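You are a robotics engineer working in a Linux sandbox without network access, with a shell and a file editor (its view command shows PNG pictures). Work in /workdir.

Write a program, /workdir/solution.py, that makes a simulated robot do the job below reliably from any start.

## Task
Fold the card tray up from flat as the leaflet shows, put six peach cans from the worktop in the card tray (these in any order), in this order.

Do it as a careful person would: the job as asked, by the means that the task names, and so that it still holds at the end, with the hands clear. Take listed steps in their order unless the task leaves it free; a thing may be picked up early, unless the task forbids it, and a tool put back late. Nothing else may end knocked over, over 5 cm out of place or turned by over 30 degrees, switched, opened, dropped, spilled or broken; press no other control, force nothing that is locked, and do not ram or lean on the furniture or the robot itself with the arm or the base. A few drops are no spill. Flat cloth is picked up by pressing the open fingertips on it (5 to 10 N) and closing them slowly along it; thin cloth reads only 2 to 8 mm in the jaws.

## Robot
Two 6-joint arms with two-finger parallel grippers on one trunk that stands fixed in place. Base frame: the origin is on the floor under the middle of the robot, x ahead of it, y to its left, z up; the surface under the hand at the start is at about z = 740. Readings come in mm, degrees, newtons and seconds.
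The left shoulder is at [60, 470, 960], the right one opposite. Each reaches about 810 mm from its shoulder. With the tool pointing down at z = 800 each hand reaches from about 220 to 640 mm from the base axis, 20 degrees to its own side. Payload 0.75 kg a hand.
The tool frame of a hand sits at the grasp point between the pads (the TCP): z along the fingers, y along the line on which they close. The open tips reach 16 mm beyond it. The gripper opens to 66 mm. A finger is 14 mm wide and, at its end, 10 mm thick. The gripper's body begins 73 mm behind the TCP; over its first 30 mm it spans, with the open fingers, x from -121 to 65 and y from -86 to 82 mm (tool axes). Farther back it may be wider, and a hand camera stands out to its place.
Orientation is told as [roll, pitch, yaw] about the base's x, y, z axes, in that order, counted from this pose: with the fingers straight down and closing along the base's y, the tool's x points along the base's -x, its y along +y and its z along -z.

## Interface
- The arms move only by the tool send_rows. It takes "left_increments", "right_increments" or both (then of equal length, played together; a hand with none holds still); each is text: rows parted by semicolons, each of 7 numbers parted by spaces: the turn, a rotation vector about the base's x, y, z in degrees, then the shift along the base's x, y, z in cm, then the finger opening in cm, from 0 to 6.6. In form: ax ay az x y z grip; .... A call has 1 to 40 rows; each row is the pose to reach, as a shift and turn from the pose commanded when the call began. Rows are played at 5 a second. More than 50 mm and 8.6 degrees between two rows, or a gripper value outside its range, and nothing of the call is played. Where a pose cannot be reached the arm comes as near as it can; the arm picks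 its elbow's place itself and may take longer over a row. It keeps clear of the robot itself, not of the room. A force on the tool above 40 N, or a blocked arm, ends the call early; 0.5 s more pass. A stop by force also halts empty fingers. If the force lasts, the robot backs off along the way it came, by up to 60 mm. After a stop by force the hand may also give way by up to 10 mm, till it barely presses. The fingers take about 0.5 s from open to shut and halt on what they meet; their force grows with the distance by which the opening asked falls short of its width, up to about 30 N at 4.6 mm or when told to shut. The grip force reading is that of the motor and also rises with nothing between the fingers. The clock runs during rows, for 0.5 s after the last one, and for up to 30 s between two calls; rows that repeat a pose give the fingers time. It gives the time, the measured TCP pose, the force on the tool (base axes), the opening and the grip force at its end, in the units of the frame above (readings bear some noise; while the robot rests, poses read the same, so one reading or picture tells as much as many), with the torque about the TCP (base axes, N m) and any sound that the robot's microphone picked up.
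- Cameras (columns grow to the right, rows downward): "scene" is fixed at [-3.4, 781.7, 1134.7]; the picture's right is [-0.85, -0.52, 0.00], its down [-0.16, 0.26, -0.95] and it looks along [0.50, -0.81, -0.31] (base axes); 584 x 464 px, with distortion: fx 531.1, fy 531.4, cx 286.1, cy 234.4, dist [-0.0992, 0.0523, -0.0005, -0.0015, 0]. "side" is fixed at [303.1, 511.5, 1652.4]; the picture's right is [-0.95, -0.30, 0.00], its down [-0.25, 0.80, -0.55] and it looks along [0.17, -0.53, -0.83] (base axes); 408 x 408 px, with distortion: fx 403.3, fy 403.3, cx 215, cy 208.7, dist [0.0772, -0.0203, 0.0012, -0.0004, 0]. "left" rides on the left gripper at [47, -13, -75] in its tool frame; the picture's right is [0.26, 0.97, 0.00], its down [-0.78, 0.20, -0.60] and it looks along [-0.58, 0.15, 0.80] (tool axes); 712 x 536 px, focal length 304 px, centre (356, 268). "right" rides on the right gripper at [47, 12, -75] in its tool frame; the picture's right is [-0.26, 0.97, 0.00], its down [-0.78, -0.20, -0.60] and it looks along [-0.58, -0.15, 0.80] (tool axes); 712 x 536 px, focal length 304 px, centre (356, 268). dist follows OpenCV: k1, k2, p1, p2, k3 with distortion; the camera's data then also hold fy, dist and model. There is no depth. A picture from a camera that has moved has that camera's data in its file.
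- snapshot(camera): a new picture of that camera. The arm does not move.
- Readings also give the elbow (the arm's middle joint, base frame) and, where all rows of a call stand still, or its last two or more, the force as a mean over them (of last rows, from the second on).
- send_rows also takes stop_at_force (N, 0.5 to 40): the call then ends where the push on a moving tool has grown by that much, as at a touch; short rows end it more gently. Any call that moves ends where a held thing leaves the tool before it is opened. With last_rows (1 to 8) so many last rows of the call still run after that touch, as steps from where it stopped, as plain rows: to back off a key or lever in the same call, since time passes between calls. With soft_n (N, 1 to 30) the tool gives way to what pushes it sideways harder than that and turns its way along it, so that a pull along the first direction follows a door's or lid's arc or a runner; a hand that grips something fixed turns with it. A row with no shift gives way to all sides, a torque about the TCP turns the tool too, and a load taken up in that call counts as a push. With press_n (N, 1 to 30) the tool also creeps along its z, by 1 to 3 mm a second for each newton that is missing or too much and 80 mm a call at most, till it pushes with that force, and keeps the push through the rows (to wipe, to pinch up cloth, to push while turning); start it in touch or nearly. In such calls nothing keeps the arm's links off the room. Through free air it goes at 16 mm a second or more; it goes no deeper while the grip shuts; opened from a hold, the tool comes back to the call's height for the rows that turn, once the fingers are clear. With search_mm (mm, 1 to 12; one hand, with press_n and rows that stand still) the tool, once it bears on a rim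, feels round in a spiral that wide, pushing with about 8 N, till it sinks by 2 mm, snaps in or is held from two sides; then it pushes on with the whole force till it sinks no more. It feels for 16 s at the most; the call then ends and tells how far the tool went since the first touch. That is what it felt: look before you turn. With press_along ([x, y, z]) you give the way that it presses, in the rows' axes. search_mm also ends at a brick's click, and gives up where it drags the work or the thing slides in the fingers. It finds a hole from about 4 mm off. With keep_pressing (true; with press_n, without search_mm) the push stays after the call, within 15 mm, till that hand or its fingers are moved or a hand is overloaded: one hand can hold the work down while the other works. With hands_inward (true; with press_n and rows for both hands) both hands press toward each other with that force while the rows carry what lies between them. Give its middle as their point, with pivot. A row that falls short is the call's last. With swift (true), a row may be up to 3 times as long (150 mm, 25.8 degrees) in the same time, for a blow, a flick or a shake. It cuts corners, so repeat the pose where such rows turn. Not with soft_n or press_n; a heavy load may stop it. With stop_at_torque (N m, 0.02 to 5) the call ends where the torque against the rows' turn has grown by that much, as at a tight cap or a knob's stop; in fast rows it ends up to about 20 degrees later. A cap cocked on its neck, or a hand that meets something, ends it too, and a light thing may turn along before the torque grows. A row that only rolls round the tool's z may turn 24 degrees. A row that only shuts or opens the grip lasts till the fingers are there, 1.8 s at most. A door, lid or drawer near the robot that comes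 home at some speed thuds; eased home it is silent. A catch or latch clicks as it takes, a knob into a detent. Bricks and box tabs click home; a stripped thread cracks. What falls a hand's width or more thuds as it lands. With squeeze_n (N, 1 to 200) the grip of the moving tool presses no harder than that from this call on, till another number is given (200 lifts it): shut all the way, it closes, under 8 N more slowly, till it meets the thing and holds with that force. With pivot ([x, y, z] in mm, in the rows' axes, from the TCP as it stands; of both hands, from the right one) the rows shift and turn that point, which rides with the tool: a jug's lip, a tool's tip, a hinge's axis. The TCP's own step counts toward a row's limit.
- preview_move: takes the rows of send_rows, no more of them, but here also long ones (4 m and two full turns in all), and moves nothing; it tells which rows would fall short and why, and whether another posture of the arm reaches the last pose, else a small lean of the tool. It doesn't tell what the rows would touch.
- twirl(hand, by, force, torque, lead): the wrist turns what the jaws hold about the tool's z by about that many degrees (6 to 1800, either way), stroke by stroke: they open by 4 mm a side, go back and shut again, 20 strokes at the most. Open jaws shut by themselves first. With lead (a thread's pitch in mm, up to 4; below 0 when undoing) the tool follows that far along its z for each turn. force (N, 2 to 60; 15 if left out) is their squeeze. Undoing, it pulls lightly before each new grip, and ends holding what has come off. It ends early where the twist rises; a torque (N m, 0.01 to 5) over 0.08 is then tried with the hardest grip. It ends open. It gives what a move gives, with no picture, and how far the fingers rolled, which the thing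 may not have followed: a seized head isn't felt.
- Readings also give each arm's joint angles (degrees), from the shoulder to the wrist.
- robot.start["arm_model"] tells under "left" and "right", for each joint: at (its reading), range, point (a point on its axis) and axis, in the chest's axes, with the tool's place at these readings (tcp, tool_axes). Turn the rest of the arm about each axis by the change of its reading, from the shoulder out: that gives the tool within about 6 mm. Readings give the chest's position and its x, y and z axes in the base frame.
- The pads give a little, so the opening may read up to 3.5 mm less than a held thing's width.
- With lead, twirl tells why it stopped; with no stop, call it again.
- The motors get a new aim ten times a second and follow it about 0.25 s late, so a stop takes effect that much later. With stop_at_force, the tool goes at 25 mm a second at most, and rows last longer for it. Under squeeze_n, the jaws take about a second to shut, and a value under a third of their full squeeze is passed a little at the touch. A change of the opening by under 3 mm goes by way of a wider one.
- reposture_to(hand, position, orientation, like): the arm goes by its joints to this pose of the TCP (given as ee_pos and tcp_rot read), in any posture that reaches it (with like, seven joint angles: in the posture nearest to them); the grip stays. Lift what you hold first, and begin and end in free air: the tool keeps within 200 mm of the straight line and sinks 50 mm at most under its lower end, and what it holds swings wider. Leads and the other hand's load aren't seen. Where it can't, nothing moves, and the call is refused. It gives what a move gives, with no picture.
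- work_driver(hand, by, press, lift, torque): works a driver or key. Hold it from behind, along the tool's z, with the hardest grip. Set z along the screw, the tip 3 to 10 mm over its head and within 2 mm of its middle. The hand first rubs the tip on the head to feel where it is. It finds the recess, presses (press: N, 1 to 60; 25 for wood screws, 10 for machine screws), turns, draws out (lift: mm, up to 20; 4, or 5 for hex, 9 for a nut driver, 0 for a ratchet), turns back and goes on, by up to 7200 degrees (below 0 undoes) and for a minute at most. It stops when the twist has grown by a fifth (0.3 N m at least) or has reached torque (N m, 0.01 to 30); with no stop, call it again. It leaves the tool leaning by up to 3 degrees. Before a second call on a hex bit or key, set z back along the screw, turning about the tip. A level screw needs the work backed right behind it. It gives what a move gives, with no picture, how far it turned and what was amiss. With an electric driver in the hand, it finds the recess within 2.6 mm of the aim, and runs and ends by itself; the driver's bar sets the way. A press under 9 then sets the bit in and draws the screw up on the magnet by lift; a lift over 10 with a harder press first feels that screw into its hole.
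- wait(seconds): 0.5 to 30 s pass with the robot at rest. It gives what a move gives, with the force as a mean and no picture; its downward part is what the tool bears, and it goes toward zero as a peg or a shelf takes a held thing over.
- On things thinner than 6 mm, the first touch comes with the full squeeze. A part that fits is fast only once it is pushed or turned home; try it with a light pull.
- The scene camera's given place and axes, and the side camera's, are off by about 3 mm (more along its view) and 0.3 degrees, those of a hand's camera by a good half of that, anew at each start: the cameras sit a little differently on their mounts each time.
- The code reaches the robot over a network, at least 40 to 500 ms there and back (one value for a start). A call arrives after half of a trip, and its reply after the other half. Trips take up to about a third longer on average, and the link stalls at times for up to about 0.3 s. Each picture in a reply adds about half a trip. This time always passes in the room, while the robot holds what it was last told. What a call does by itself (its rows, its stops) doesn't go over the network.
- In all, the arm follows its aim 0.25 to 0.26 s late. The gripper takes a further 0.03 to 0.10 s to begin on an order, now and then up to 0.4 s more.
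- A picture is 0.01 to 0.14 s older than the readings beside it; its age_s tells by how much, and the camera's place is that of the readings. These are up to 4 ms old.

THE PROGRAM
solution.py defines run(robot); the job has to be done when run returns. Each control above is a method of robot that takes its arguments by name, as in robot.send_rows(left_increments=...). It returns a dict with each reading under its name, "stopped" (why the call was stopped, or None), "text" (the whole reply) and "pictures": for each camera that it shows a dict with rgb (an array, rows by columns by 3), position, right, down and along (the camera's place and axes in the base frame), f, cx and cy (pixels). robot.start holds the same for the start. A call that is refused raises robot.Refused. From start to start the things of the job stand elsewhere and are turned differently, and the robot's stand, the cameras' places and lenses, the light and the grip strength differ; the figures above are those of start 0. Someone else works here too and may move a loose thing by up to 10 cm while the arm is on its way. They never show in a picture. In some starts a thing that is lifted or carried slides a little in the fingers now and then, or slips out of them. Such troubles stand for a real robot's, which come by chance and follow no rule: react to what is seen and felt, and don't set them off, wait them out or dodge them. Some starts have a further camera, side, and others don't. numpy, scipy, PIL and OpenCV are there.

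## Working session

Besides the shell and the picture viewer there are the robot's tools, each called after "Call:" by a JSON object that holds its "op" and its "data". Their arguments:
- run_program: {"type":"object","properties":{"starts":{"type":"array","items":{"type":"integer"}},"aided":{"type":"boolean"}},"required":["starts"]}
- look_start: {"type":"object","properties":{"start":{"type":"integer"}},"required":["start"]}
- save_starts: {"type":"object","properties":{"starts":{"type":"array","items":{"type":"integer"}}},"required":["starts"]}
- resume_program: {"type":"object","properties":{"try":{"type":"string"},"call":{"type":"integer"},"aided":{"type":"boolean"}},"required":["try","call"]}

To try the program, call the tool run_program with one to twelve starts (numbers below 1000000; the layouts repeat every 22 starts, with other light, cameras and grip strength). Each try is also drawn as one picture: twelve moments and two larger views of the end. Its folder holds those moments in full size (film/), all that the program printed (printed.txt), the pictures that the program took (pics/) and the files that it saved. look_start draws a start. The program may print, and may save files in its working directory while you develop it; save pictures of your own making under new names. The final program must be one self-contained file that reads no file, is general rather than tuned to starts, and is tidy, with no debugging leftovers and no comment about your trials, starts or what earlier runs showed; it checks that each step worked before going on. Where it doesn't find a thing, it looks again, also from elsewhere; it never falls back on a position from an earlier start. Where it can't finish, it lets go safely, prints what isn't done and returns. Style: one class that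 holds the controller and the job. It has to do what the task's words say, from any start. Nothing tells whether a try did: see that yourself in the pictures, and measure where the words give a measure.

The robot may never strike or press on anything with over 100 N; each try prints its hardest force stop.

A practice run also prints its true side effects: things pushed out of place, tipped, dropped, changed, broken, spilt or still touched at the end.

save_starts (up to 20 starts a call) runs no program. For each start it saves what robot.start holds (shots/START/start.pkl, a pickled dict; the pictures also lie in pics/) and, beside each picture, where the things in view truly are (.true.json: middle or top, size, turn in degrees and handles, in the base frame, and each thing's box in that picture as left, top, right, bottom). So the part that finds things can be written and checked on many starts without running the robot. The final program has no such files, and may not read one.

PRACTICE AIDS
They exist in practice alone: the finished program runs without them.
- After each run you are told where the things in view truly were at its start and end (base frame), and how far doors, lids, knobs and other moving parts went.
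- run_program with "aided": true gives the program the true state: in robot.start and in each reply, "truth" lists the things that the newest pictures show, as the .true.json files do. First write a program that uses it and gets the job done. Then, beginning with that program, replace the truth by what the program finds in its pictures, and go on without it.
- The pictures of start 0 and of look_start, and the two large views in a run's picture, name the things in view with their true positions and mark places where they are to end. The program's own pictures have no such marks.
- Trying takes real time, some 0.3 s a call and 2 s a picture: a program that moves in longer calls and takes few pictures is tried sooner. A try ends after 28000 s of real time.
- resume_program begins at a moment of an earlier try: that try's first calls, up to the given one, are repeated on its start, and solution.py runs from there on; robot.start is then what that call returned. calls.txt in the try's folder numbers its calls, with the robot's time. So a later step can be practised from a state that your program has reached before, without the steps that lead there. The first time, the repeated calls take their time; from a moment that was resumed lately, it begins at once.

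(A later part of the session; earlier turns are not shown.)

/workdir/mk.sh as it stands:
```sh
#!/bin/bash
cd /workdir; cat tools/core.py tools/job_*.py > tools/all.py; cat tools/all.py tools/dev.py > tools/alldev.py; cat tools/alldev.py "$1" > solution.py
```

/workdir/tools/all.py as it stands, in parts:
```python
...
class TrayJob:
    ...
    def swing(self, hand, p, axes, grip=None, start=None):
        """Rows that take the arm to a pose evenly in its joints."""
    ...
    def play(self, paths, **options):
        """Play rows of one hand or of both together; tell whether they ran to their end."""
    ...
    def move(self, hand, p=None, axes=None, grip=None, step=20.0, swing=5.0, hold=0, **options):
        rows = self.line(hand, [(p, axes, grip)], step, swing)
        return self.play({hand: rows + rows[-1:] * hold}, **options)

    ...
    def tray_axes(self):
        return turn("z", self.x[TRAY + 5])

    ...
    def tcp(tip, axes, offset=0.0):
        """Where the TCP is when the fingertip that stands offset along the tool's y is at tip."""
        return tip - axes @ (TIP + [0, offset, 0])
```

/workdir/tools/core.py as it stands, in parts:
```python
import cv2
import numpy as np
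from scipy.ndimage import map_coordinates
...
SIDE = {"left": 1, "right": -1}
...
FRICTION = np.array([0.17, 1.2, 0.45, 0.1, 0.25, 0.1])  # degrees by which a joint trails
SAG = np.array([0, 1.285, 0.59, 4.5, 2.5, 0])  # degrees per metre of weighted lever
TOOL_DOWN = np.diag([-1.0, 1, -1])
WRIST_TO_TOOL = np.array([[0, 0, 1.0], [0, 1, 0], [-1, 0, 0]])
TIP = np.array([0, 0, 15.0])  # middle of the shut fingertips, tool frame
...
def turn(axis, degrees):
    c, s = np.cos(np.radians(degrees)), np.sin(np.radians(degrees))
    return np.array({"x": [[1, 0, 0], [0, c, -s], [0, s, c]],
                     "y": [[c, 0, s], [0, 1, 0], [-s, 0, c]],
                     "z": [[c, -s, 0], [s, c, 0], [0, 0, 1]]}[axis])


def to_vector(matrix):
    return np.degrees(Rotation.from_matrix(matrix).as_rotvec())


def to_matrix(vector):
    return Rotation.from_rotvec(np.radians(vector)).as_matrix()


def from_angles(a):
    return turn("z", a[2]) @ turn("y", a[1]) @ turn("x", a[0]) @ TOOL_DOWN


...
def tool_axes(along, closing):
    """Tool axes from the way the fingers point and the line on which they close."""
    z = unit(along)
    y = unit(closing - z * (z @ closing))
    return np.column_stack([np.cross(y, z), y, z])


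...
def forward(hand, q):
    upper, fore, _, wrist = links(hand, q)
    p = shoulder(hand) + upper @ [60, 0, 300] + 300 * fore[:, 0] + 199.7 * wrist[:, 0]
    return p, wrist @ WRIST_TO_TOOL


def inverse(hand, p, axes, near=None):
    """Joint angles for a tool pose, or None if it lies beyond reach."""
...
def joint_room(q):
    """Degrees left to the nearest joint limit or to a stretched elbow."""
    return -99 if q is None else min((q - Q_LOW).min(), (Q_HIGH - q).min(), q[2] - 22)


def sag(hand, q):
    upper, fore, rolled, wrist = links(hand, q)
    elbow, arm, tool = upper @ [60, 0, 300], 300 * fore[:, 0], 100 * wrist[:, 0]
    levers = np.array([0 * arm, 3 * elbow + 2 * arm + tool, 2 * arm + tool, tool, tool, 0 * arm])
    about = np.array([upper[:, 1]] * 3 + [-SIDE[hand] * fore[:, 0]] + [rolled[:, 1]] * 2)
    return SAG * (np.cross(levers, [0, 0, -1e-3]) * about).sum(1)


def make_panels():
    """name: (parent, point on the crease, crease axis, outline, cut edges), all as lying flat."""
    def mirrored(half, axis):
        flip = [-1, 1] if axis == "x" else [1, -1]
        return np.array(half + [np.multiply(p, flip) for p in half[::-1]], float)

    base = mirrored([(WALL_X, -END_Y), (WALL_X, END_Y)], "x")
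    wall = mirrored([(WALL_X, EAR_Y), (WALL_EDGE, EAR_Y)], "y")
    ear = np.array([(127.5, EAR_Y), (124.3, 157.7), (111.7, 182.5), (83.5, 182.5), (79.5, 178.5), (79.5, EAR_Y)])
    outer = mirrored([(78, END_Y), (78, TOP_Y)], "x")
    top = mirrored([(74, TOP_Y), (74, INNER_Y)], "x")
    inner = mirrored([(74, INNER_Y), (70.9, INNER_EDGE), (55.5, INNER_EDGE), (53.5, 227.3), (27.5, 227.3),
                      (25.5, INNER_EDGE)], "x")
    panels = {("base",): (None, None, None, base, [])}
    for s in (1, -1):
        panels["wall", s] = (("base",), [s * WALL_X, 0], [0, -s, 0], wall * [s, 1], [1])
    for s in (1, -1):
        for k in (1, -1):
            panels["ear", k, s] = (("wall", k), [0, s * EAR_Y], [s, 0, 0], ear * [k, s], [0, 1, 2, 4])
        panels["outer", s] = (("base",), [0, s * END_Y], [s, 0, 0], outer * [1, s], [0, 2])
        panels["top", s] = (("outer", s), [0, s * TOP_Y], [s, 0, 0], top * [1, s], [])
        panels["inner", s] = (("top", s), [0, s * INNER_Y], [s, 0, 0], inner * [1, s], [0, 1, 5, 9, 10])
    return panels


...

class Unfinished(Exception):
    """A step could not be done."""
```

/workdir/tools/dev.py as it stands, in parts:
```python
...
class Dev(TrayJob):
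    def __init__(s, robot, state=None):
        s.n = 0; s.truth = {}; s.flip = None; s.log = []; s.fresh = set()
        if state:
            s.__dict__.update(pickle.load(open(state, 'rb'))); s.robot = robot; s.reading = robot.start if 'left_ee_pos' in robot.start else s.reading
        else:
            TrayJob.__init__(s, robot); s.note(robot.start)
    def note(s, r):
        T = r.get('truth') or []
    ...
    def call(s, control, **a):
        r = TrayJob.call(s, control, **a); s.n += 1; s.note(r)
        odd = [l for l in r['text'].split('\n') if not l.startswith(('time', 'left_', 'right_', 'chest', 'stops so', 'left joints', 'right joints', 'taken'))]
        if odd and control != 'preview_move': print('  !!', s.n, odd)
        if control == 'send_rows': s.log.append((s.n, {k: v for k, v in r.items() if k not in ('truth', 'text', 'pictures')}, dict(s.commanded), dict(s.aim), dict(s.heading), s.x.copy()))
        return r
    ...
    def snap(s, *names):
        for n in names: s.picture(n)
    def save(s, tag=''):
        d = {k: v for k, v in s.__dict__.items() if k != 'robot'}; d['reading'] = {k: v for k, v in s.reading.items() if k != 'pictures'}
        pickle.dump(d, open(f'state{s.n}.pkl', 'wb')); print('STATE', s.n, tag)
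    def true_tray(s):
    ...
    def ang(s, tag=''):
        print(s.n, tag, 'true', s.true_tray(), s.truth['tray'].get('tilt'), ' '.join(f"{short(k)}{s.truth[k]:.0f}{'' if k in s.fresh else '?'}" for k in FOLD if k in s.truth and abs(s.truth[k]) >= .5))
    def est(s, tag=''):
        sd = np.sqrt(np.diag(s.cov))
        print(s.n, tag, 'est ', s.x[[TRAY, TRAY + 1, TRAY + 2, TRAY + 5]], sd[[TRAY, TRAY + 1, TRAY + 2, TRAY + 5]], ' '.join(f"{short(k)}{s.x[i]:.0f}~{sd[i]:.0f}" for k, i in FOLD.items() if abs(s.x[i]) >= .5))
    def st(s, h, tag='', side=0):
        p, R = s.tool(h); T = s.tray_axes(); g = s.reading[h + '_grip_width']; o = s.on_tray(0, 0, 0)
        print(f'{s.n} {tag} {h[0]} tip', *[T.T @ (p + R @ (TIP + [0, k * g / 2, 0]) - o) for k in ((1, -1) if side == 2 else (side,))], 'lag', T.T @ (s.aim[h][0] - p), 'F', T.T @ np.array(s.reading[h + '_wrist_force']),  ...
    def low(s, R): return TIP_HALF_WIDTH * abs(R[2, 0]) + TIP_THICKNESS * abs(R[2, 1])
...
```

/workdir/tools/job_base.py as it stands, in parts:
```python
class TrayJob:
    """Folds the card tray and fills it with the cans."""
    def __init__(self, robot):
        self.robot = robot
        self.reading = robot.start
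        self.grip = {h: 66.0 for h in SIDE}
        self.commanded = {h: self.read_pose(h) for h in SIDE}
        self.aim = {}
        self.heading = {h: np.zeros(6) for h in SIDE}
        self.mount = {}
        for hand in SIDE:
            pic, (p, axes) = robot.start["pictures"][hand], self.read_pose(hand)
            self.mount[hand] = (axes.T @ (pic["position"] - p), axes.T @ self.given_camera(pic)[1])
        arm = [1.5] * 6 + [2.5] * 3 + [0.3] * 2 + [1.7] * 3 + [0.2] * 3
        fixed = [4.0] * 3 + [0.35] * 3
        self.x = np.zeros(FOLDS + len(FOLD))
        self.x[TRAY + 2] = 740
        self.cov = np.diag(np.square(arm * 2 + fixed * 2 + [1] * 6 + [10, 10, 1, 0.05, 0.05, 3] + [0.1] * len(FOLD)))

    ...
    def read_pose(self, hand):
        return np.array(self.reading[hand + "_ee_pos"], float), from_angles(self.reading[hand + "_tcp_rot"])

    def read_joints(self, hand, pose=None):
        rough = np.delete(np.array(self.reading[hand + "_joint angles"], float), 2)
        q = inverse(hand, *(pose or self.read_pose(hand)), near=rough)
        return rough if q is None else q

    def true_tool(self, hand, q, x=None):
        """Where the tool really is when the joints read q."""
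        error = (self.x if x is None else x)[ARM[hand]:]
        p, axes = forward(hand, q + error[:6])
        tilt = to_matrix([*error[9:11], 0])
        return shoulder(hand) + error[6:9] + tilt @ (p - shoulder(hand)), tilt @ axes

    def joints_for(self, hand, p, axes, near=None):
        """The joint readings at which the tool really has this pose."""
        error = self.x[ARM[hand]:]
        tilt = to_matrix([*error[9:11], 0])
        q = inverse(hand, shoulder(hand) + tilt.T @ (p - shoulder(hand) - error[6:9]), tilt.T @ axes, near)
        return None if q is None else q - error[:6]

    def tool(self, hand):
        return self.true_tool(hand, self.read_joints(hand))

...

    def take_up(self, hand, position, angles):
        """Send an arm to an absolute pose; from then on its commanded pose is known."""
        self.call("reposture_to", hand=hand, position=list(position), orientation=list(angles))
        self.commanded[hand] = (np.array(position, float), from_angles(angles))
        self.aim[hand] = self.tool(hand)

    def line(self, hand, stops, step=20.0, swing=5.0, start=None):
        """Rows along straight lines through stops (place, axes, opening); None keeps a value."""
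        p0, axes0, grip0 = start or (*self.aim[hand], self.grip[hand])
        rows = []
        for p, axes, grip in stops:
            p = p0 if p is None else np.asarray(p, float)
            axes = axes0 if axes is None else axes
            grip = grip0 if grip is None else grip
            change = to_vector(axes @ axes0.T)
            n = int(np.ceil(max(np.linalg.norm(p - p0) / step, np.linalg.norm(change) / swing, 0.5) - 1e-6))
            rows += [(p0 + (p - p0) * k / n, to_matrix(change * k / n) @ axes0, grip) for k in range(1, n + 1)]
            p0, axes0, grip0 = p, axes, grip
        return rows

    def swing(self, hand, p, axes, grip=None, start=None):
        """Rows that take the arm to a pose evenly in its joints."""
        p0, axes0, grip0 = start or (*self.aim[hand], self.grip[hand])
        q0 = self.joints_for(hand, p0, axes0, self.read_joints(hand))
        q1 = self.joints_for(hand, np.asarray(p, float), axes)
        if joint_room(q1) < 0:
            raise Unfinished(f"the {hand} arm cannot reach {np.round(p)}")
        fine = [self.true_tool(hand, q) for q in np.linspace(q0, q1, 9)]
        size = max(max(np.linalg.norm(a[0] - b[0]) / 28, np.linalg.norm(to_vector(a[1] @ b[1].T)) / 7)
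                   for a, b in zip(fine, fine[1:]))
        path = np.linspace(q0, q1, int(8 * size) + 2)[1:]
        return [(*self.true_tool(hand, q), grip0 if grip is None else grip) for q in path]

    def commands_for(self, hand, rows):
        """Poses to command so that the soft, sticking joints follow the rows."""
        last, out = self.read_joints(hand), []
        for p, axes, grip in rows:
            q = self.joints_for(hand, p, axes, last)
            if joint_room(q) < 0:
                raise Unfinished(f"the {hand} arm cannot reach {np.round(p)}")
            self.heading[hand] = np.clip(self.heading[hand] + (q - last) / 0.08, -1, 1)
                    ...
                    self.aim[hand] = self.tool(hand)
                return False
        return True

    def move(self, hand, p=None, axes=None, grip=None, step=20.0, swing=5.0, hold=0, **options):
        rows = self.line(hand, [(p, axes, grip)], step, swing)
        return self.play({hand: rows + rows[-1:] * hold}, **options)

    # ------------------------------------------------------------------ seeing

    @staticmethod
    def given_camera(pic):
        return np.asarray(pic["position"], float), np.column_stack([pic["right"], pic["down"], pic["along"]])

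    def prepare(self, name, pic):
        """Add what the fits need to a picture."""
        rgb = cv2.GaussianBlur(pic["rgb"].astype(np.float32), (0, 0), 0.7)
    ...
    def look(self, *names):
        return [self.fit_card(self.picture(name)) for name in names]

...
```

```bash
cd /workdir && cat > tools/kfit.py <<'EOF'
import sys,pickle,glob; sys.path.insert(0,'/workdir/tools')
from all import *
np.set_printoptions(precision=2,suppress=True,linewidth=200)
def jac(h,q):
    p,R=forward(h,q); J=np.zeros((6,6))
    for i in range(6):
        p1,R1=forward(h,q+0.01*np.eye(6)[i]); J[:3,i]=(p1-p)/1000; J[3:,i]=np.radians(to_vector(R1@R.T))
    return J/np.radians(.01)
D=[]
for f in sys.argv[1:]:
  for n,r,cmd,aim,head,x in pickle.load(open(f,'rb'))['log']:
    for h in SIDE:
        rough=np.delete(np.array(r[h+'_joint angles']),2); q=inverse(h,np.array(r[h+'_ee_pos']),from_angles(r[h+'_tcp_rot']),rough); qc=inverse(h,*cmd[h],rough)
        tau=jac(h,q).T@np.r_[r[h+'_wrist_force'],r[h+'_moment']]
        D.append(np.r_[qc-q+sag(h,q),tau,head[h],n,SIDE[h]])
D=np.array(D)
for i in range(6):
    A=np.c_[D[:,i],np.ones(len(D))]; c=np.linalg.lstsq(A,D[:,6+i],rcond=None)[0]
    print(i,'Nm/deg',c,'res',np.std(A@c-D[:,6+i]).round(3),'range',D[:,i].min().round(2),D[:,i].max().round(2))
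for d in D[-60:]:
    if d[-1]>0: print(int(d[-2]),d[:6],d[6:12])
EOF
cat tools/core.py tools/job_*.py > tools/all.py; python3 tools/kfit.py runs/011_start9/state42.pkl runs/014_start9/state43.pkl
```

```text
0 Nm/deg [-3.   -0.04] res 0.506 range -0.44 1.45
1 Nm/deg [-1.69 -0.93] res 1.958 range -1.55 3.15
2 Nm/deg [-2.55 -0.47] res 1.151 range -0.84 1.25
3 Nm/deg [-0.4   0.03] res 0.331 range -1.28 2.54
4 Nm/deg [-2.15 -0.33] res 1.356 range -0.92 0.95
5 Nm/deg [-0.1   0.01] res 0.079 range -1.98 1.25
20 [-0.03  1.42  0.83  0.08 -0.64 -0.23] [ 0.11 -2.29 -0.05  0.01  0.84 -0.01]
21 [ 0.16  1.95  0.7   0.15 -0.92 -0.44] [-0.53 -4.85 -0.35 -0.09  1.51  0.03]
23 [ 0.58  1.71  0.89  0.02 -0.02 -0.12] [-1.83 -8.25 -5.66  0.34 -1.94 -0.03]
25 [ 0.72  1.72  0.71 -0.27  0.56  0.3 ] [-2.62 -7.93 -6.06  0.43 -2.27 -0.03]
27 [ 0.6  -0.66  0.83 -0.25 -0.33  0.06] [-1.69 -2.63 -2.74  0.08 -1.32  0.05]
29 [ 0.55 -0.46  0.54 -0.39 -0.09  0.38] [-1.12 -2.3  -2.79  0.05 -1.29  0.03]
31 [ 0.45 -0.48  0.78 -0.2  -0.25  0.14] [-1.2  -2.01 -2.65 -0.05 -1.13  0.03]
33 [ 0.47 -0.11  0.3  -0.89  0.08  0.86] [-0.05 -1.66 -2.51 -0.04 -1.    0.05]
35 [ 0.35 -0.1   0.76 -1.28 -0.01  1.25] [-0.42 -1.15 -2.03 -0.16 -0.5   0.04]
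37 [ 0.48  2.18  0.68 -0.36 -0.36  0.56] [-1.45 -5.37 -3.07 -0.32  0.19  0.04]
39 [ 0.25  2.08 -0.37  2.54 -0.03 -1.98] [-1.72 -4.39 -0.96 -0.26  0.63 -0.09]
41 [ 0.14  1.93 -0.14  0.57  0.32 -0.44] [-1.25 -3.3  -0.61 -0.15  0.14 -0.  ]
3 [ 0.07  1.22 -0.2   0.18 -0.55  0.08] [-0.31  0.19  1.79 -0.25  1.32 -0.08]
6 [-0.16 -1.1   0.31 -0.12  0.02  0.1 ] [ 0.06  0.72 -1.54  0.07 -0.83 -0.02]
9 [-0.02  1.18 -0.35 -0.97 -0.31  0.71] [ 0.08 -0.3   1.34  0.02  0.81  0.01]
12 [ 0.18 -0.84 -0.74 -0.02  0.22  0.6 ] [ 0.01  1.57  1.03 -0.15  0.1  -0.02]
15 [-0.06  1.33 -0.12 -0.   -0.15  0.06] [ 1.09  1.28  2.55 -0.05  2.3   0.02]
18 [-0.05  1.38 -0.2  -0.01  0.02  0.1 ] [ 0.99  0.83  2.02 -0.01  1.94 -0.01]
20 [ 0.13  1.61  0.24  0.16 -0.09 -0.27] [-0.77 -1.95 -1.38  0.   -0.53 -0.01]
22 [ 0.44 -1.35  1.25  0.27 -0.68 -0.25] [-1.12 -1.46 -3.2   0.03 -2.78 -0.06]
24 [ 1.02 -1.38  1.18  0.51 -0.24 -0.16] [-3.54 -1.31 -3.62 -0.49 -3.28 -0.1 ]
26 [ 1.25 -1.35  0.86  0.56  0.11  0.07] [-4.56 -0.41 -3.22 -0.69 -3.32 -0.06]
28 [ 1.34 -0.94 -0.23  0.49  0.95  0.43] [-4.13  1.26 -0.67 -1.   -1.67 -0.09]
30 [ 1.44 -1.2  -0.02  0.57  0.93  0.4 ] [-4.59  1.37 -1.51 -0.99 -2.53 -0.02]
32 [ 1.45 -1.16 -0.28  0.6   0.94  0.48] [-4.95  2.87  0.6  -1.33 -1.17 -0.02]
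34 [ 0.25 -1.55  0.8  -0.02 -0.16  0.12] [-1.09  0.19 -1.96 -0.07 -2.1  -0.03]
36 [ 0.15 -1.25  0.31  0.16 -0.24  0.11] [-0.63  0.17 -1.96  0.09 -1.86 -0.  ]
38 [ 0.26 -1.52  0.82  0.05 -0.59  0.23] [-1.19  0.13 -2.29 -0.01 -2.12 -0.01]
40 [ 0.21 -1.54  0.92  0.38 -0.58  0.14] [-0.76 -0.14 -2.5   0.08 -2.08 -0.06]
42 [ 0.14 -1.4   0.73  0.39 -0.51  0.1 ] [-1.53 -0.4  -2.4  -0.02 -1.87  0.  ]
```

```bash
cd /workdir && cat > exp/e11.py <<'EOF'
def run(robot):
    b=Dev(robot,'/workdir/runs/010_start9/state14.pkl'); T=b.tray_axes(); P=b.on_tray; b.log=[]
    b.play({'right':b.swing('right',[330,-230,900],from_angles([0,0,20]))})
    h='left'
    for spot,al,cl,g in ((P(150,100,0),[0,-.5,-1],[1,0,0],0),(P(150,140,0),[.1,-.1,-1],[0.3,1,0],0)):
        R=tool_axes(T@al,T@cl)
        b.play({h:b.swing(h,b.tcp(spot+[0,0,40],R),R,g)})
        for d in ((0,0,10),(0,0,-3),(0,0,-10),(0,0,-17),(0,0,-24),(6,6,-24),(12,12,-24),(18,18,-24),(0,0,-24),(-10,-10,-24),(-18,-18,-24),(0,0,-24),(8,-8,-24),(0,0,-24),(-8,8,-24),(0,0,-24),(0,0,-15),(0,0,-6),(0,0,40)):
            b.move(h,b.tcp(spot+d,R),R,step=8,hold=2); b.st(h,d)
    b.save()
EOF
./mk.sh exp/e11.py
```

```text
(no output)
```

Call:
{"op": "resume_program", "data": {"try": "010_start9", "call": 14, "aided": true}}

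```text
start 9: the program ran to its end; ended at 83 s after 41 calls; force stops 1, the hardest at 40 N; side effects: none; picture: runs/015_start9/film.png
truly, at the start (base frame, mm): card tray middle [405.0, -49.0, 741.0], turned -80.0 degrees; peach can middle [563.0, 243.0, 785.0], turned -9.0 degrees; card tray inside top [409.0, -48.0, 743.0], turned -80.0 degrees; peach can middle [401.0, -318.0, 785.0], turned -46.0 degrees; peach can middle [326.0, 300.0, 785.0], turned -140.0 degrees; peach can middle [573.0, -323.0, 785.0], turned -133.0 degrees; peach can middle [415.0, 282.0, 785.0], turned -85.0 degrees; peach can middle [303.0, -346.0, 785.0], turned -117.0 degrees; card tray right front ear middle [330.0, -209.0, 741.0], turned to 0.0 degrees (shut 90.0, open 0.0); card tray right outer wall middle [430.0, -187.0, 741.0], turned to 0.0 degrees (shut 90.0, open 0.0); card tray right wall top middle [435.0, -216.0, 741.0], turned to 0.0 degrees (shut 90.0, open 0.0); card tray right inner wall middle [440.0, -245.0, 741.0], turned to 0.0 degrees (shut 90.0, open 0.0); card tray front wall middle [304.0, -67.0, 741.0], turned to 0.0 degrees (shut 90.0, open 0.0); card tray right back ear middle [531.0, -173.0, 741.0], turned to 0.0 degrees (shut 90.0, open 0.0); card tray left wall top middle [375.0, 118.0, 741.0], turned to 0.0 degrees (shut 90.0, open 0.0); card tray left inner wall middle [370.0, 147.0, 741.0], turned to 0.0 degrees (shut 90.0, open 0.0)
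truly, at the end (base frame, mm): card tray middle [405.0, -49.0, 741.0], turned -80.0 degrees; peach can middle [563.0, 243.0, 785.0], turned -9.0 degrees; card tray inside top [409.0, -48.0, 743.0], turned -80.0 degrees; peach can middle [401.0, -318.0, 785.0], turned -46.0 degrees; peach can middle [326.0, 300.0, 785.0], turned -140.0 degrees; peach can middle [573.0, -323.0, 785.0], turned -133.0 degrees; peach can middle [415.0, 282.0, 785.0], turned -85.0 degrees; peach can middle [303.0, -346.0, 785.0], turned -117.0 degrees; card tray left back ear middle [480.0, 111.0, 741.0], turned to 0.0 degrees (shut 90.0, open 0.0); card tray back wall middle [507.0, -31.0, 741.0], turned to 0.0 degrees (shut 90.0, open 0.0); card tray right front ear middle [330.0, -209.0, 741.0], turned to 0.0 degrees (shut 90.0, open 0.0); card tray left outer wall middle [380.0, 89.0, 741.0], turned to 0.0 degrees (shut 90.0, open 0.0); card tray left wall top middle [375.0, 118.0, 741.0], turned to 0.0 degrees (shut 90.0, open 0.0); card tray left inner wall middle [370.0, 147.0, 741.0], turned to 0.0 degrees (shut 90.0, open 0.0); card tray right wall top middle [435.0, -216.0, 741.0], turned to 0.0 degrees (shut 90.0, open 0.0); card tray right outer wall middle [430.0, -187.0, 741.0], turned to 0.0 degrees (shut 90.0, open 0.0)
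truly, parts that move: card tray right front ear turns from 90 (shut) to 0 (open) degrees: 0 at the start, 0 to 0 on the way, 0 at the end; card tray right outer wall turns from 90 (shut) to 0 (open) degrees: 0 at the start, 0 to 0 on the way, 0 at the end; card tray right wall top turns from 90 (shut) to 0 (open) degrees: 0 at the start, 0 to 0 on the way, 0 at the end; card tray right inner wall turns from 90 (shut) to 0 (open) degrees: 0 at the start, 0 to 0 on the way, 0 at the end; card tray front wall turns from 90 (shut) to 0 (open) degrees: 0 at the start, 0 to 0 on the way, 0 at the end; card tray right back ear turns from 90 (shut) to 0 (open) degrees: 0 at the start, 0 to 0 on the way, 0 at the end; card tray left wall top turns from 90 (shut) to 0 (open) degrees: 0 at the start, 0 to 0 on the way, 0 at the end; card tray left inner wall turns from 90 (shut) to 0 (open) degrees: 0 at the start, 0 to 0 on the way, 0 at the end
[ 9.2 -2.6  0.8] g 0.0
28 (0, 0, -24) l tip [144.3  83.3   2.3] lag [  5.7  16.3 -26.1] F [-13.1   6.1   7.1] g 1.6
29 (8, -8, -24) l tip [157.2  81.3   2.2] lag [ -0.5   9.1 -26. ] F [-12.9  13.8  11.4] g 1.6
30 (0, 0, -24) l tip [154.   87.6   2.7] lag [ -3.7  11.9 -26.4] F [ 6.3 -9.1 -1.1] g 0.0
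31 (-8, 8, -24) l tip [149.5  96.8   2.6] lag [ -5.5  12.  -26.3] F [ 6.4 -8.9  0. ] g 0.0
32 (0, 0, -24) l tip [156.8  95.1   2.3] lag [ -6.5   4.6 -26.1] F [-10.7  14.3  10. ] g 1.2
33 (0, 0, -15) l tip [153.2  95.4   2.6] lag [ -3.    4.5 -17.5] F [ 5.  -3.7 -2.8] g 0.0
34 (0, 0, -6) l tip [151.7  97.1   7.3] lag [ -1.6   2.7 -13.2] F [ 5.4 -5.6 -3. ] g 0.0
35 (0, 0, 40) l tip [152.8  97.4  52.9] lag [ -2.6   2.5 -12.9] F [ 3.8 -3.1 -2.3] g 0.0
37 (0, 0, 10) l tip [153.3 135.   27.2] lag [ -2.9   5.1 -17.2] F [ 1.8 -2.3  1.2] g 0.0
38 (0, 0, -3) l tip [151.2 137.   12.8] lag [ -1.    3.2 -15.8] F [-4.3  4.7  1.1] g 0.0
39 (0, 0, -10) l tip [153.  135.3   7.5] lag [ -2.6   4.8 -17.4] F [ 2.1 -1.8  2.4] g 0.0
40 (0, 0, -17) l tip [152.3 136.2   0.4] lag [ -2.    3.8 -17.3] F [-3.6  3.1  6.8] g 0.1
41 (0, 0, -24) l tip [152.4 135.9   0.2] lag [ -2.1   4.2 -24.1] F [-6.8  6.2 13.2] g 0.4
42 (6, 6, -24) l tip [154.6 134.8   0.3] lag [  2.6  10.1 -24.3] F [-12.5   9.4   9.6] g 0.0
43 (12, 12, -24) l tip [159.5 135.3   0.3] lag [  4.6  14.3 -24.3] F [-13.5   6.4   7.4] g 0.2
44 (18, 18, -24) l tip [165.8 137.6   0.2] lag [  5.3  16.9 -24.1] F [-5.9 -0.3  8.1] g 0.2
45 (0, 0, -24) l tip [162.3 136.7   0.9] lag [-11.7   3.3 -24.8] F [10.1 -7.2  1.5] g 0.4
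46 (-10, -10, -24) l tip [145.1 124.7   0.8] lag [ -6.2   7.2 -24.7] F [ 4.6 -3.9 -1.3] g 0.0
47 (-18, -18, -24) l tip [143.8 123.6   0.9] lag [-14.1   1.9 -24.8] F [ 8.  -1.8  2.5] g 0.8
48 (0, 0, -24) l tip [144.  124.1   0.4] lag [  6.3  15.7 -24.4] F [-11.8   5.8   8.7] g 0.0
49 (8, -8, -24) l tip [154.1 120.6   0.3] lag [  2.6  10.1 -24.2] F [-13.2  11.8   9.5] g 0.2
50 (0, 0, -24) l tip [153.9 127.8   0.8] lag [ -3.4  12.  -24.7] F [  7.7 -11.2   0.4] g 0.0
51 (-8, 8, -24) l tip [149.6 138.7   0.7] lag [ -5.6  10.5 -24.6] F [ 7.7 -9.4  0.8] g 0.0
52 (0, 0, -24) l tip [152.7 135.2   0.2] lag [ -2.4   4.8 -24.1] F [-11.8  13.1  11.2] g 1.1
53 (0, 0, -15) l tip [151.3 137.6   0.8] lag [ -1.    2.6 -15.8] F [-1.6  1.  -1.8] g 0.0
54 (0, 0, -6) l tip [151.8 137.6   7.3] lag [ -1.6   2.6 -13.3] F [ 7.2 -7.1 -2.6] g 0.0
55 (0, 0, 40) l tip [154.6 135.3  56. ] lag [ -4.2   4.9 -16. ] F [ 2.1 -2.9 -3.7] g 0.0
STATE 55
```

```bash
cd /workdir && python3 tools/kfit.py $(ls runs/015*/state*.pkl)
```

```text
0 Nm/deg [-1.79 -0.34] res 0.605 range -1.88 1.11
1 Nm/deg [-0.86 -0.53] res 1.323 range -1.11 3.91
2 Nm/deg [-0.89  0.24] res 1.352 range -0.89 2.52
3 Nm/deg [-0.06  0.06] res 0.286 range -0.47 2.17
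4 Nm/deg [-0.38 -0.02] res 1.399 range -2.57 0.14
5 Nm/deg [-0.04 -0.01] res 0.035 range -1.73 0.13
26 [ 0.94  1.33  0.45  0.9   0.03 -0.47] [-2.56 -2.39 -2.72 -0.24 -1.53 -0.1 ]
27 [ 0.86  1.25  0.54  0.25 -0.21  0.13] [-3.34 -2.02 -2.81 -0.33 -1.73 -0.05]
28 [-1.45  3.42  0.01 -0.42 -0.53 -0.54] [ 3.92 -1.7   1.88  0.71  2.47  0.08]
29 [-0.45  3.66 -0.47 -0.02 -0.33 -0.5 ] [ 0.67 -3.29  1.96  0.11  2.92  0.08]
30 [-0.64  0.97  0.91 -0.47 -0.14 -0.4 ] [ 0.66 -1.52 -3.08  0.57 -1.76  0.01]
31 [-0.54  0.85  1.24 -0.4  -0.22 -0.41] [ 0.53 -2.16 -3.51  0.63 -1.74  0.01]
32 [ 0.25  3.66 -0.36 -0.02 -0.39 -0.08] [-0.77 -2.59  2.29 -0.35  2.55  0.03]
33 [ 0.05  0.37  0.73  0.25 -0.29 -0.64] [-0.91  0.38 -1.14 -0.11 -1.17 -0.03]
34 [-0.15  0.09  0.43  0.03 -0.18 -0.26] [-0.35  0.21 -1.58  0.09 -1.4   0.  ]
35 [-0.22 -0.2   0.69  0.33 -0.25 -0.65] [-0.57  0.65 -0.68 -0.09 -0.86  0.  ]
36 [-0.35  1.75  1.96  0.97 -2.02 -0.28] [-0.14  0.43  2.48 -0.03  2.01 -0.02]
37 [-0.68  2.13  2.04  1.45 -1.97 -0.88] [ 0.08 -1.09 -1.13  0.02 -0.48  0.01]
38 [-0.67  2.23  1.4   1.36 -2.33 -0.8 ] [ 0.05  0.74  1.84  0.03  1.4  -0.03]
39 [-0.69  2.42  1.53  1.47 -1.75 -0.93] [-0.21 -1.82 -1.47 -0.06 -0.48  0.  ]
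40 [-0.66  2.55  1.28  1.44 -1.85 -0.91] [ 0.33 -2.97 -0.5   0.09  0.79  0.03]
41 [-0.68  3.27  1.24  1.47 -2.53 -1.04] [ 0.44 -5.57 -0.77  0.13  1.74  0.08]
42 [-1.29  2.92  1.11  1.02 -2.57 -1.22] [ 1.64 -2.32  2.15  0.49  2.98  0.08]
43 [-1.71  2.72  1.46  1.02 -2.41 -1.73] [ 3.27 -1.59  2.04  0.98  2.5   0.07]
44 [-1.86  2.59  1.68  0.75 -2.25 -1.63] [ 2.62 -3.75 -1.01  0.79  0.8   0.08]
45 [ 0.19  0.55  1.86  2.05 -1.5  -0.72] [-1.42 -3.22 -4.18 -0.59 -2.3  -0.1 ]
46 [-0.36  0.29  2.47  1.81 -2.47 -1.04] [-0.52 -0.42 -1.47 -0.21 -1.12 -0.04]
47 [ 0.49  0.95  2.52  2.17 -2.22 -0.65] [-2.86 -2.78 -2.83 -0.93 -1.33 -0.06]
48 [-1.88  2.94  1.02  0.93 -1.85 -1.71] [ 2.91 -2.64  1.21  0.88  2.15  0.1 ]
49 [-1.11  3.05  0.68  1.02 -1.88 -0.99] [ 1.23 -2.13  2.39  0.35  3.18  0.05]
50 [-1.08  0.35  2.27  1.44 -1.68 -1.21] [ 1.02 -2.85 -4.26  0.36 -2.55  0.05]
51 [-0.92  0.31  2.46  1.74 -1.98 -1.34] [ 0.4  -2.82 -4.11  0.08 -2.31 -0.03]
52 [-0.58  3.23  0.39  1.6  -1.88 -1.07] [-0.08 -2.96  2.25  0.02  3.19  0.06]
53 [-0.71 -0.19  1.71  1.63 -2.13 -1.09] [0.29 1.3  1.   0.08 0.28 0.03]
54 [-0.64 -0.55  1.91  1.51 -1.92 -0.96] [-0.39 -0.35 -2.28 -0.08 -1.82  0.06]
55 [-0.65 -1.08  2.49  1.62 -2.33 -1.03] [ 0.23  1.52  0.02  0.09 -0.73  0.  ]
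```

```bash
cd /workdir && head -16 runs/015_start9/printed.txt | cut -c1-400; sed -i 's/D\[-60:\]/D/' tools/kfit.py; python3 tools/kfit.py $(ls runs/015*/state*.pkl) | sed -n 7,19p
```

```text
17 (0, 0, 10) l tip [151.5  99.3  11.8] lag [-1.5  0.6 -1.7] F [-2.9  3.   2.2] g 0.2
18 (0, 0, -3) l tip [152.   99.2   2. ] lag [-2.   0.7 -4.9] F [-7.9  8.9  5.9] g 0.2
19 (0, 0, -10) l tip [152.7  98.1   2. ] lag [ -2.6   1.7 -11.9] F [-11.4  14.6  13.3] g 0.2
20 (0, 0, -17) l tip [153.7  97.    2. ] lag [ -3.6   2.8 -18.9] F [-14.1  18.8  20.8] g 0.2
21 (0, 0, -24) l tip [154.9  95.8   2. ] lag [ -4.7   3.9 -25.9] F [-15.5  20.3  25.5] g 0.2
  !! 22 ['stopped in row 2 (left hand): the force on the tool passed its limit at 40 N (the readings are from after the stop); the commanded pose is now the measured one']
22 (6, 6, -24) l tip [157.7  95.1   2.7] lag [0. 0. 0.] F [ 1.6 -1.   0. ] g 0.2
23 (12, 12, -24) l tip [166.7  99.6   2.1] lag [ -2.5   9.7 -25.9] F [-13.6  11.3  11.1] g 1.7
24 (18, 18, -24) l tip [167.   99.7   2.1] lag [  4.   14.5 -25.9] F [-13.1   6.1  10.1] g 1.7
25 (0, 0, -24) l tip [166.   99.5   2.6] lag [-15.5   0.2 -26.4] F [ 7.6 -0.9  3.4] g 0.0
26 (-10, -10, -24) l tip [154.   91.4   2.6] lag [-15.    0.2 -26.4] F [ 7.3 -2.1  1.7] g 0.0
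27 (-18, -18, -24) l tip [142.6  83.    2.6] lag [-12.9   2.1 -26.4] F [ 9.2 -2.6  0.8] g 0.0
28 (0, 0, -24) l tip [144.3  83.3   2.3] lag [  5.7  16.3 -26.1] F [-13.1   6.1   7.1] g 1.6
29 (8, -8, -24) l tip [157.2  81.3   2.2] lag [ -0.5   9.1 -26. ] F [-12.9  13.8  11.4] g 1.6
30 (0, 0, -24) l tip [154.   87.6   2.7] lag [ -3.7  11.9 -26.4] F [ 6.3 -9.1 -1.1] g 0.0
31 (-8, 8, -24) l tip [149.5  96.8   2.6] lag [ -5.5  12.  -26.3] F [ 6.4 -8.9  0. ] g 0.0
15 [ 0.2  -0.76 -0.39  0.11 -0.12  0.03] [-0.47  0.84  0.3  -0.14 -0.19  0.01]
16 [-0.18  1.32 -0.28  0.21  0.09 -0.82] [ 0.34  0.39  1.99 -0.12  1.41  0.05]
17 [-0.05  1.18  0.03 -0.15 -0.37  0.11] [ 0.2  -0.44  0.69 -0.07  0.76  0.  ]
18 [ 0.23  1.58 -0.23 -0.12 -0.43 -0.04] [ 0.13 -1.13  1.93 -0.2   1.93  0.  ]
19 [ 0.28  2.32 -0.39  0.07 -0.72 -0.43] [-0.46 -4.11  1.81 -0.12  2.93  0.1 ]
20 [ 0.27  2.98 -0.32  0.27 -1.13 -0.55] [-0.8  -7.65  0.95 -0.08  3.48  0.06]
21 [ 0.3   3.76 -0.56  0.17 -1.2  -0.54] [ -0.74 -10.09   0.07   0.11   3.69   0.05]
22 [-0.72  3.91 -0.89 -0.12  0.09 -0.71] [-0.36 -0.39 -0.6   0.   -0.37 -0.01]
23 [-0.59  3.36  0.16 -0.14 -0.58 -0.65] [ 1.67 -3.32  1.8   0.29  2.79  0.06]
24 [-1.31  3.6  -0.39 -0.42 -0.23 -0.65] [ 3.59 -3.53  0.88  0.75  2.34  0.01]
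25 [ 1.11  0.93  1.28  0.44 -0.86  0.12] [-3.03 -3.15 -2.9  -0.26 -1.39 -0.06]
26 [ 0.94  1.33  0.45  0.9   0.03 -0.47] [-2.56 -2.39 -2.72 -0.24 -1.53 -0.1 ]
27 [ 0.86  1.25  0.54  0.25 -0.21  0.13] [-3.34 -2.02 -2.81 -0.33 -1.73 -0.05]
```

```bash
cd /workdir
python3 - <<'EOF'
s=open('tools/core.py').read()
s=s.replace("import cv2\n","from collections import namedtuple\n\nimport cv2\n",1)
s=s.replace("TOOL_DOWN =","STIFFNESS = np.array([2.7, 4.2, 4.0, 1.2, 2.2, 0.5])  # N m per degree\nTOOL_DOWN =",1)
s=s.replace("def make_panels():",'''def give(hand, q, push):
    """Degrees by which the joints yield when the fingertips push with this force."""
    p, axes = forward(hand, q)
    moved = [forward(hand, q + d) for d in np.eye(6) * 0.01]
    return np.array([(b + a @ TIP - p - axes @ TIP) @ push for b, a in moved]) / np.radians(10) / STIFFNESS


def make_panels():''',1)
s=s.replace("class Unfinished",'''Row = namedtuple("Row", "p axes grip push", defaults=[None] * 4)  # TCP, tool axes, opening, force to exert


class Unfinished''')
open('tools/core.py','w').write(s)
s=open('tools/job_base.py').read()
a=s.index("    def take_up("); b=s.index("    # ------------------------------------------------------------------ seeing")
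s=s[:a]+'''    def take_up(self, hand, position, angles):
        """Send an arm to an absolute pose; from then on its commanded pose is known."""
        self.call("reposture_to", hand=hand, position=list(position), orientation=list(angles))
        self.commanded[hand] = (np.array(position, float), from_angles(angles))
        self.rest_aim(hand)

    def rest_aim(self, hand):
        self.aim[hand] = Row(*self.tool(hand), self.aim[hand].grip, np.zeros(3))
        self.driven[hand] = self.read_joints(hand)

    def line(self, hand, stops, step=20.0, swing=5.0, start=None):
        """Rows along straight lines through stops; what a stop leaves out stays as it is."""
        a, rows = start or self.aim[hand], []
        for stop in stops:
            b = Row(*[old if new is None else new for old, new in zip(a, Row(*stop))])
            b = b._replace(p=np.asarray(b.p, float), push=np.asarray(b.push, float))
            change = to_vector(b.axes @ a.axes.T)
            n = int(np.ceil(max(np.linalg.norm(b.p - a.p) / step, np.linalg.norm(change) / swing,
                                np.linalg.norm(b.push - a.push) / 8, 0.5) - 1e-6))
            rows += [Row(a.p + (b.p - a.p) * t, to_matrix(change * t) @ a.axes, b.grip, a.push + (b.push - a.push) * t)
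                     for t in np.arange(1, n + 1) / n]
            a = b
        return rows

    def swing(self, hand, p, axes, grip=None, start=None):
        """Rows that take the arm to a pose evenly in its joints."""
        a = start or self.aim[hand]
        q0 = self.joints_for(hand, a.p, a.axes, self.read_joints(hand))
        q1 = self.joints_for(hand, np.asarray(p, float), axes)
        if joint_room(q1) < 0:
            raise Unfinished(f"the {hand} arm cannot reach {np.round(p)}")
        fine = [self.true_tool(hand, q) for q in np.linspace(q0, q1, 9)]
        size = max(max(np.linalg.norm(u[0] - v[0]) / 28, np.linalg.norm(to_vector(u[1] @ v[1].T)) / 7)
                   for u, v in zip(fine, fine[1:]))
        path = np.linspace(q0, q1, int(8 * size) + 2)[1:]
        return [Row(*self.true_tool(hand, q), a.grip if grip is None else grip, np.zeros(3)) for q in path]

    def commands_for(self, hand, rows):
        """Poses to command so that the soft, sticking joints follow the rows."""
        out = []
        for row in rows:
            q = self.joints_for(hand, row.p, row.axes, self.driven[hand])
            if joint_room(q) < 0:
                raise Unfinished(f"the {hand} arm cannot reach {np.round(row.p)}")
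            if row.push.any():
                q = q + give(hand, q, row.push)
            self.heading[hand] = np.clip(self.heading[hand] + (q - self.driven[hand]) / 0.08, -1, 1)
            out.append(Row(*forward(hand, q + FRICTION * self.heading[hand] - sag(hand, q)), row.grip, np.zeros(3)))
            self.driven[hand] = q
        self.aim[hand] = rows[-1]
        return out

    def play(self, paths, **options):
        """Play rows of one hand or of both together; tell whether they ran to their end."""
        count = max(len(rows) for rows in paths.values())
        paths = {h: self.commands_for(h, rows + rows[-1:] * (count - len(rows))) for h, rows in paths.items()}
        fine = {h: [Row(*self.commanded[h], 0, np.zeros(3))] for h in paths}
        for i in range(count):
            steps = {h: (fine[h][-1], paths[h][i]) for h in paths}
            n = max(len(self.line(h, [b], 48, 8.3, a)) for h, (a, b) in steps.items())
            for h, (a, b) in steps.items():
                change = to_vector(b.axes @ a.axes.T)
                fine[h] += [b._replace(p=a.p + (b.p - a.p) * k / n, axes=to_matrix(change * k / n) @ a.axes)
                            for k in range(1, n + 1)]
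        for first in range(1, len(next(iter(fine.values()))), 40):
            texts = {}
            for hand, rows in fine.items():
                p0, axes0 = self.commanded[hand]
                numbers = [[*to_vector(row.axes @ axes0.T), *(row.p - p0) / 10, row.grip / 10]
                           for row in rows[first:first + 40]]
                texts[hand + "_increments"] = ";".join(" ".join(f"{v:.3f}" for v in row) for row in numbers)
                self.commanded[hand] = rows[first:first + 40][-1][:2]
            reply = self.call("send_rows", **texts, **options)
            if reply["stopped"] or "out of reach" in reply["text"]:
                for hand in paths:
                    q = self.read_joints(hand)
                    self.commanded[hand] = forward(hand, q - sag(hand, q))
                    self.rest_aim(hand)
                return False
        return True

    def move(self, hand, p=None, axes=None, grip=None, push=None, step=20.0, swing=5.0, hold=0, **options):
        rows = self.line(hand, [(p, axes, grip, push)], step, swing)
        return self.play({hand: rows + rows[-1:] * hold}, **options)

'''+s[b:]
s=s.replace("        self.grip = {h: 66.0 for h in SIDE}\n","").replace("        self.aim = {}\n","        self.aim = {h: Row(*self.read_pose(h), 66.0, np.zeros(3)) for h in SIDE}\n        self.driven = {h: self.read_joints(h) for h in SIDE}\n")
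open('tools/job_base.py','w').write(s)
s=open('tools/dev.py').read()
s=s.replace("        else:\n            TrayJob.__init__","""            if not hasattr(s, 'driven'):
                s.driven = {h: s.read_joints(h) for h in SIDE}; s.aim = {h: (*s.aim[h], 66., np.zeros(3)) for h in SIDE}
            s.aim = {h: Row(*a) for h, a in s.aim.items()}
        else:
            TrayJob.__init__""")
s=s.replace("dict(s.commanded), dict(s.aim)","{h: tuple(a) for h, a in s.commanded.items()}, {h: tuple(a) for h, a in s.aim.items()}")
s=s.replace("        pickle.dump(d, open(f'state","        d['aim'] = {h: tuple(a) for h, a in s.aim.items()}\n        pickle.dump(d, open(f'state")
open('tools/dev.py','w').write(s)
EOF
cat > exp/e12.py <<'EOF'
def run(robot):
    b=Dev(robot,'/workdir/runs/010_start9/state14.pkl'); T=b.tray_axes(); P=b.on_tray
    b.play({'right':b.swing('right',[330,-230,900],from_angles([0,0,20]))})
    R0=tool_axes(T@[0,-.3,-1],T@[1,0,0]); h='left'
    rot=lambda a: T@turn('y',-a)@T.T@R0
    R=rot(-2.3)
    near=P(67,40,3+b.low(R))
    b.play({h:b.swing(h,b.tcp(near+[0,0,30],R,-33),R,66)}); b.st(h,'',2); b.look(h); b.est(); near=P(67,40,2.5+b.low(R))
    b.move(h,b.tcp(near+[0,0,5],R,-33),R,step=8); b.st(h,'',2)
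    b.move(h,b.tcp(near,R,-33),R,push=[0,0,-4],step=3); b.st(h,'',2)
    b.move(h,push=[0,0,-18],step=3); b.st(h,'',2)
    b.snap(h); b.ang(); b.save()
    b.move(h,b.tcp(near,R,-31),grip=0,hold=5,squeeze_n=10); b.st(h,'',2); print(b.reading[h+'_grip_force']); b.snap(h); b.ang()
    for a in (2,8,15,22,30,40,50):
        R2=rot(a); g=b.reading[h+'_grip_width']
        b.move(h,b.tcp(P(67,40,2.5+b.low(R2)),R2,-g/2),R2,swing=2); b.st(h,(a,g),2);print(b.reading[h+'_grip_force']); b.snap(h); b.ang()
        if g<30: break
    b.save()
EOF
./mk.sh exp/e12.py
```

```text
(no output)
```

Call:
{"op": "resume_program", "data": {"try": "010_start9", "call": 14, "aided": true}}

```text
start 9: the program ran to its end; ended at 40 s after 21 calls; force stops 0; side effects: can tray is still touched; picture: runs/016_start9/film.png
truly, at the start (base frame, mm): card tray middle [405.0, -49.0, 741.0], turned -80.0 degrees; peach can middle [563.0, 243.0, 785.0], turned -9.0 degrees; card tray inside top [409.0, -48.0, 743.0], turned -80.0 degrees; peach can middle [401.0, -318.0, 785.0], turned -46.0 degrees; peach can middle [326.0, 300.0, 785.0], turned -140.0 degrees; peach can middle [573.0, -323.0, 785.0], turned -133.0 degrees; peach can middle [415.0, 282.0, 785.0], turned -85.0 degrees; peach can middle [303.0, -346.0, 785.0], turned -117.0 degrees; card tray right front ear middle [330.0, -209.0, 741.0], turned to 0.0 degrees (shut 90.0, open 0.0); card tray right outer wall middle [430.0, -187.0, 741.0], turned to 0.0 degrees (shut 90.0, open 0.0); card tray right wall top middle [435.0, -216.0, 741.0], turned to 0.0 degrees (shut 90.0, open 0.0); card tray right inner wall middle [440.0, -245.0, 741.0], turned to 0.0 degrees (shut 90.0, open 0.0); card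 tray front wall middle [304.0, -67.0, 741.0], turned to 0.0 degrees (shut 90.0, open 0.0); card tray right back ear middle [531.0, -173.0, 741.0], turned to 0.0 degrees (shut 90.0, open 0.0); card tray left wall top middle [375.0, 118.0, 741.0], turned to 0.0 degrees (shut 90.0, open 0.0); card tray left inner wall middle [370.0, 147.0, 741.0], turned to 0.0 degrees (shut 90.0, open 0.0)
truly, at the end (base frame, mm): card tray middle [410.0, -44.0, 741.0], turned -80.0 degrees; peach can middle [563.0, 243.0, 785.0], turned -9.0 degrees; card tray inside top [414.0, -43.0, 743.0], turned -80.0 degrees; peach can middle [401.0, -318.0, 785.0], turned -46.0 degrees; peach can middle [326.0, 300.0, 785.0], turned -140.0 degrees; peach can middle [573.0, -323.0, 785.0], turned -133.0 degrees; peach can middle [415.0, 282.0, 785.0], turned -85.0 degrees; peach can middle [303.0, -346.0, 785.0], turned -117.0 degrees; card tray back wall middle [512.0, -25.0, 743.0], turned to 3.3 degrees (shut 90.0, open 0.0); card tray left back ear middle [484.0, 117.0, 743.0], turned to 0.0 degrees (shut 90.0, open 0.0); card tray left outer wall middle [385.0, 94.0, 742.0], turned to 0.4 degrees (shut 90.0, open 0.0); card tray left wall top middle [379.0, 123.0, 742.0], turned to -0.0 degrees (shut 90.0, open 0.0); card tray right front ear middle [336.0, -204.0, 742.0], turned to 0.1 degrees (shut 90.0, open 0.0); card tray left inner wall middle [374.0, 152.0, 742.0], turned to -0.0 degrees (shut 90.0, open 0.0); card tray front wall middle [309.0, -63.0, 742.0], turned to 0.0 degrees (shut 90.0, open 0.0); card tray left front ear middle [284.0, 80.0, 742.0], turned to 0.0 degrees (shut 90.0, open 0.0)
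truly, parts that move: card tray right front ear turns from 90 (shut) to 0 (open) degrees: 0 at the start, 0 to 0.1 on the way, 0.1 at the end; card tray right outer wall turns from 90 (shut) to 0 (open) degrees: 0 at the start, 0 to 0 on the way, 0 at the end; card tray right wall top turns from 90 (shut) to 0 (open) degrees: 0 at the start, 0 to 0 on the way, -0 at the end; card tray right inner wall turns from 90 (shut) to 0 (open) degrees: 0 at the start, 0 to 0 on the way, 0 at the end; card tray front wall turns from 90 (shut) to 0 (open) degrees: 0 at the start, 0 to 0 on the way, 0 at the end; card tray right back ear turns from 90 (shut) to 0 (open) degrees: 0 at the start, 0 to 0 on the way, -0 at the end; card tray left wall top turns from 90 (shut) to 0 (open) degrees: 0 at the start, 0 to 0 on the way, -0 at the end; card tray left inner wall turns from 90 (shut) to 0 (open) degrees: 0 at the start, 0 to 0 on the way, -0 at the end
16  l tip [133.6  39.9  34.8] [67.7 39.8 37.2] lag [-0.6  0.2 -2.5] F [-7.4 10.   1.2] g 65.9
17  est  [402.8 -50.6 739.6  10.1] [2.  2.  0.9 0.2] 
18  l tip [134.3  39.4   9.2] [68.5 39.5 11.7] lag [-1.4  0.4 -2.5] F [ 1.5 -1.2  1.2] g 65.9
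19  l tip [133.2  41.1   2. ] [67.4 41.1  4.8] lag [-0.4 -1.1 -0.4] F [-8.4  9.8  8.6] g 65.8
20  l tip [133.3  40.9   1.8] [67.5 41.   4.4] lag [-0.4 -1.  -0.1] F [ 3.7 -6.7 21.4] g 65.9
21  true [405. -49. 741.  10.] 0 
STATE 21 
22  l tip [129.8  41.6   2.1] [68.3 41.5  4.3] lag [-1.  -1.5 -0.1] F [ 10.  -11.1  12.5] g 61.6
9.8
23  true [406. -48. 741.  10.] 0 
24 (2, 61.6) l tip [127.9  43.5   6.1] [67.9 43.1  4.4] lag [-0.2 -3.2  0.1] F [ 5.7 -7.4 11.9] g 60.0
9.2
25  true [404. -48. 741.  11.] 0 W+5 O+1
26 (8, 60.0) l tip [126.8  44.1  12.3] [67.3 43.5  4.8] lag [-0.5 -3.7  0.6] F [ 7.2 -8.6 11.8] g 59.9
8.1
27  true [404. -48. 741.  11.] 0 W+11 O+1
28 (15, 59.9) l tip [124.6  43.8  19.7] [67.3 43.2  5.3] lag [-0.2 -3.4  0.9] F [ 6.8 -8.5 12.9] g 59.1
9.2
29  true [404. -47. 741.  11.] 0 W+19 O+1
30 (22, 59.1) l tip [99.5 43.3 16.7] [70.4 43.4  5.6] lag [ 9.2 -3.1  6.3] F [-0.1 -3.4 11.5] g 31.2
0.1
31  true [407. -47. 741.  11.] 0 W+3 O+1
32 (30, 31.2) l tip [77.  44.8  6.8] [77.  44.8  6.8] lag [ 3.4 -4.6  8.2] F [  5.2 -10.    7.3] g 0.0
16.9
33  true [413. -45. 741.  10.] 0 W+3
34 (40, 0.0) l tip [73.2 46.4  6.9] [73.2 46.4  6.9] lag [-6.2 -6.2  1.2] F [ 7.3 -5.8 14.5] g 0.0
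16.2
35  true [410. -44. 741.  10.] 0 W+3
STATE 35
```

```bash
cd /workdir
cat > exp/e13.py <<'EOF'
def run(robot):
    b=Dev(robot,'/workdir/runs/016_start9/state21.pkl'); T=b.tray_axes(); P=b.on_tray
    R0=tool_axes(T@[0,-.3,-1],T@[1,0,0]); h='left'
    rot=lambda a: T@turn('y',-a)@T.T@R0
    R=rot(-2.3); near=P(67,40,2.5+b.low(R))
    b.move(h,b.tcp(near,R,-31),grip=0,push=[0,0,-22],hold=5,squeeze_n=15); b.st(h,'',2); print(b.reading[h+'_grip_force']); b.snap(h); b.ang()
    for a in (8,15,20,25,30,35,40):
        R2=rot(a); g=b.reading[h+'_grip_width']
        b.move(h,b.tcp(P(67,40,2.5+b.low(R2)),R2,-g/2+.3),R2,swing=2); b.st(h,(a,g),2);print(b.reading[h+'_grip_force']); b.snap(h); b.ang()
        if b.reading[h+'_grip_width']<48: break
    b.move(h,grip=66,hold=2); b.snap(h); b.ang(); b.call('wait',seconds=5); b.snap(h); b.ang()
    b.save()
EOF
./mk.sh exp/e13.py
```

```text
(no output)
```

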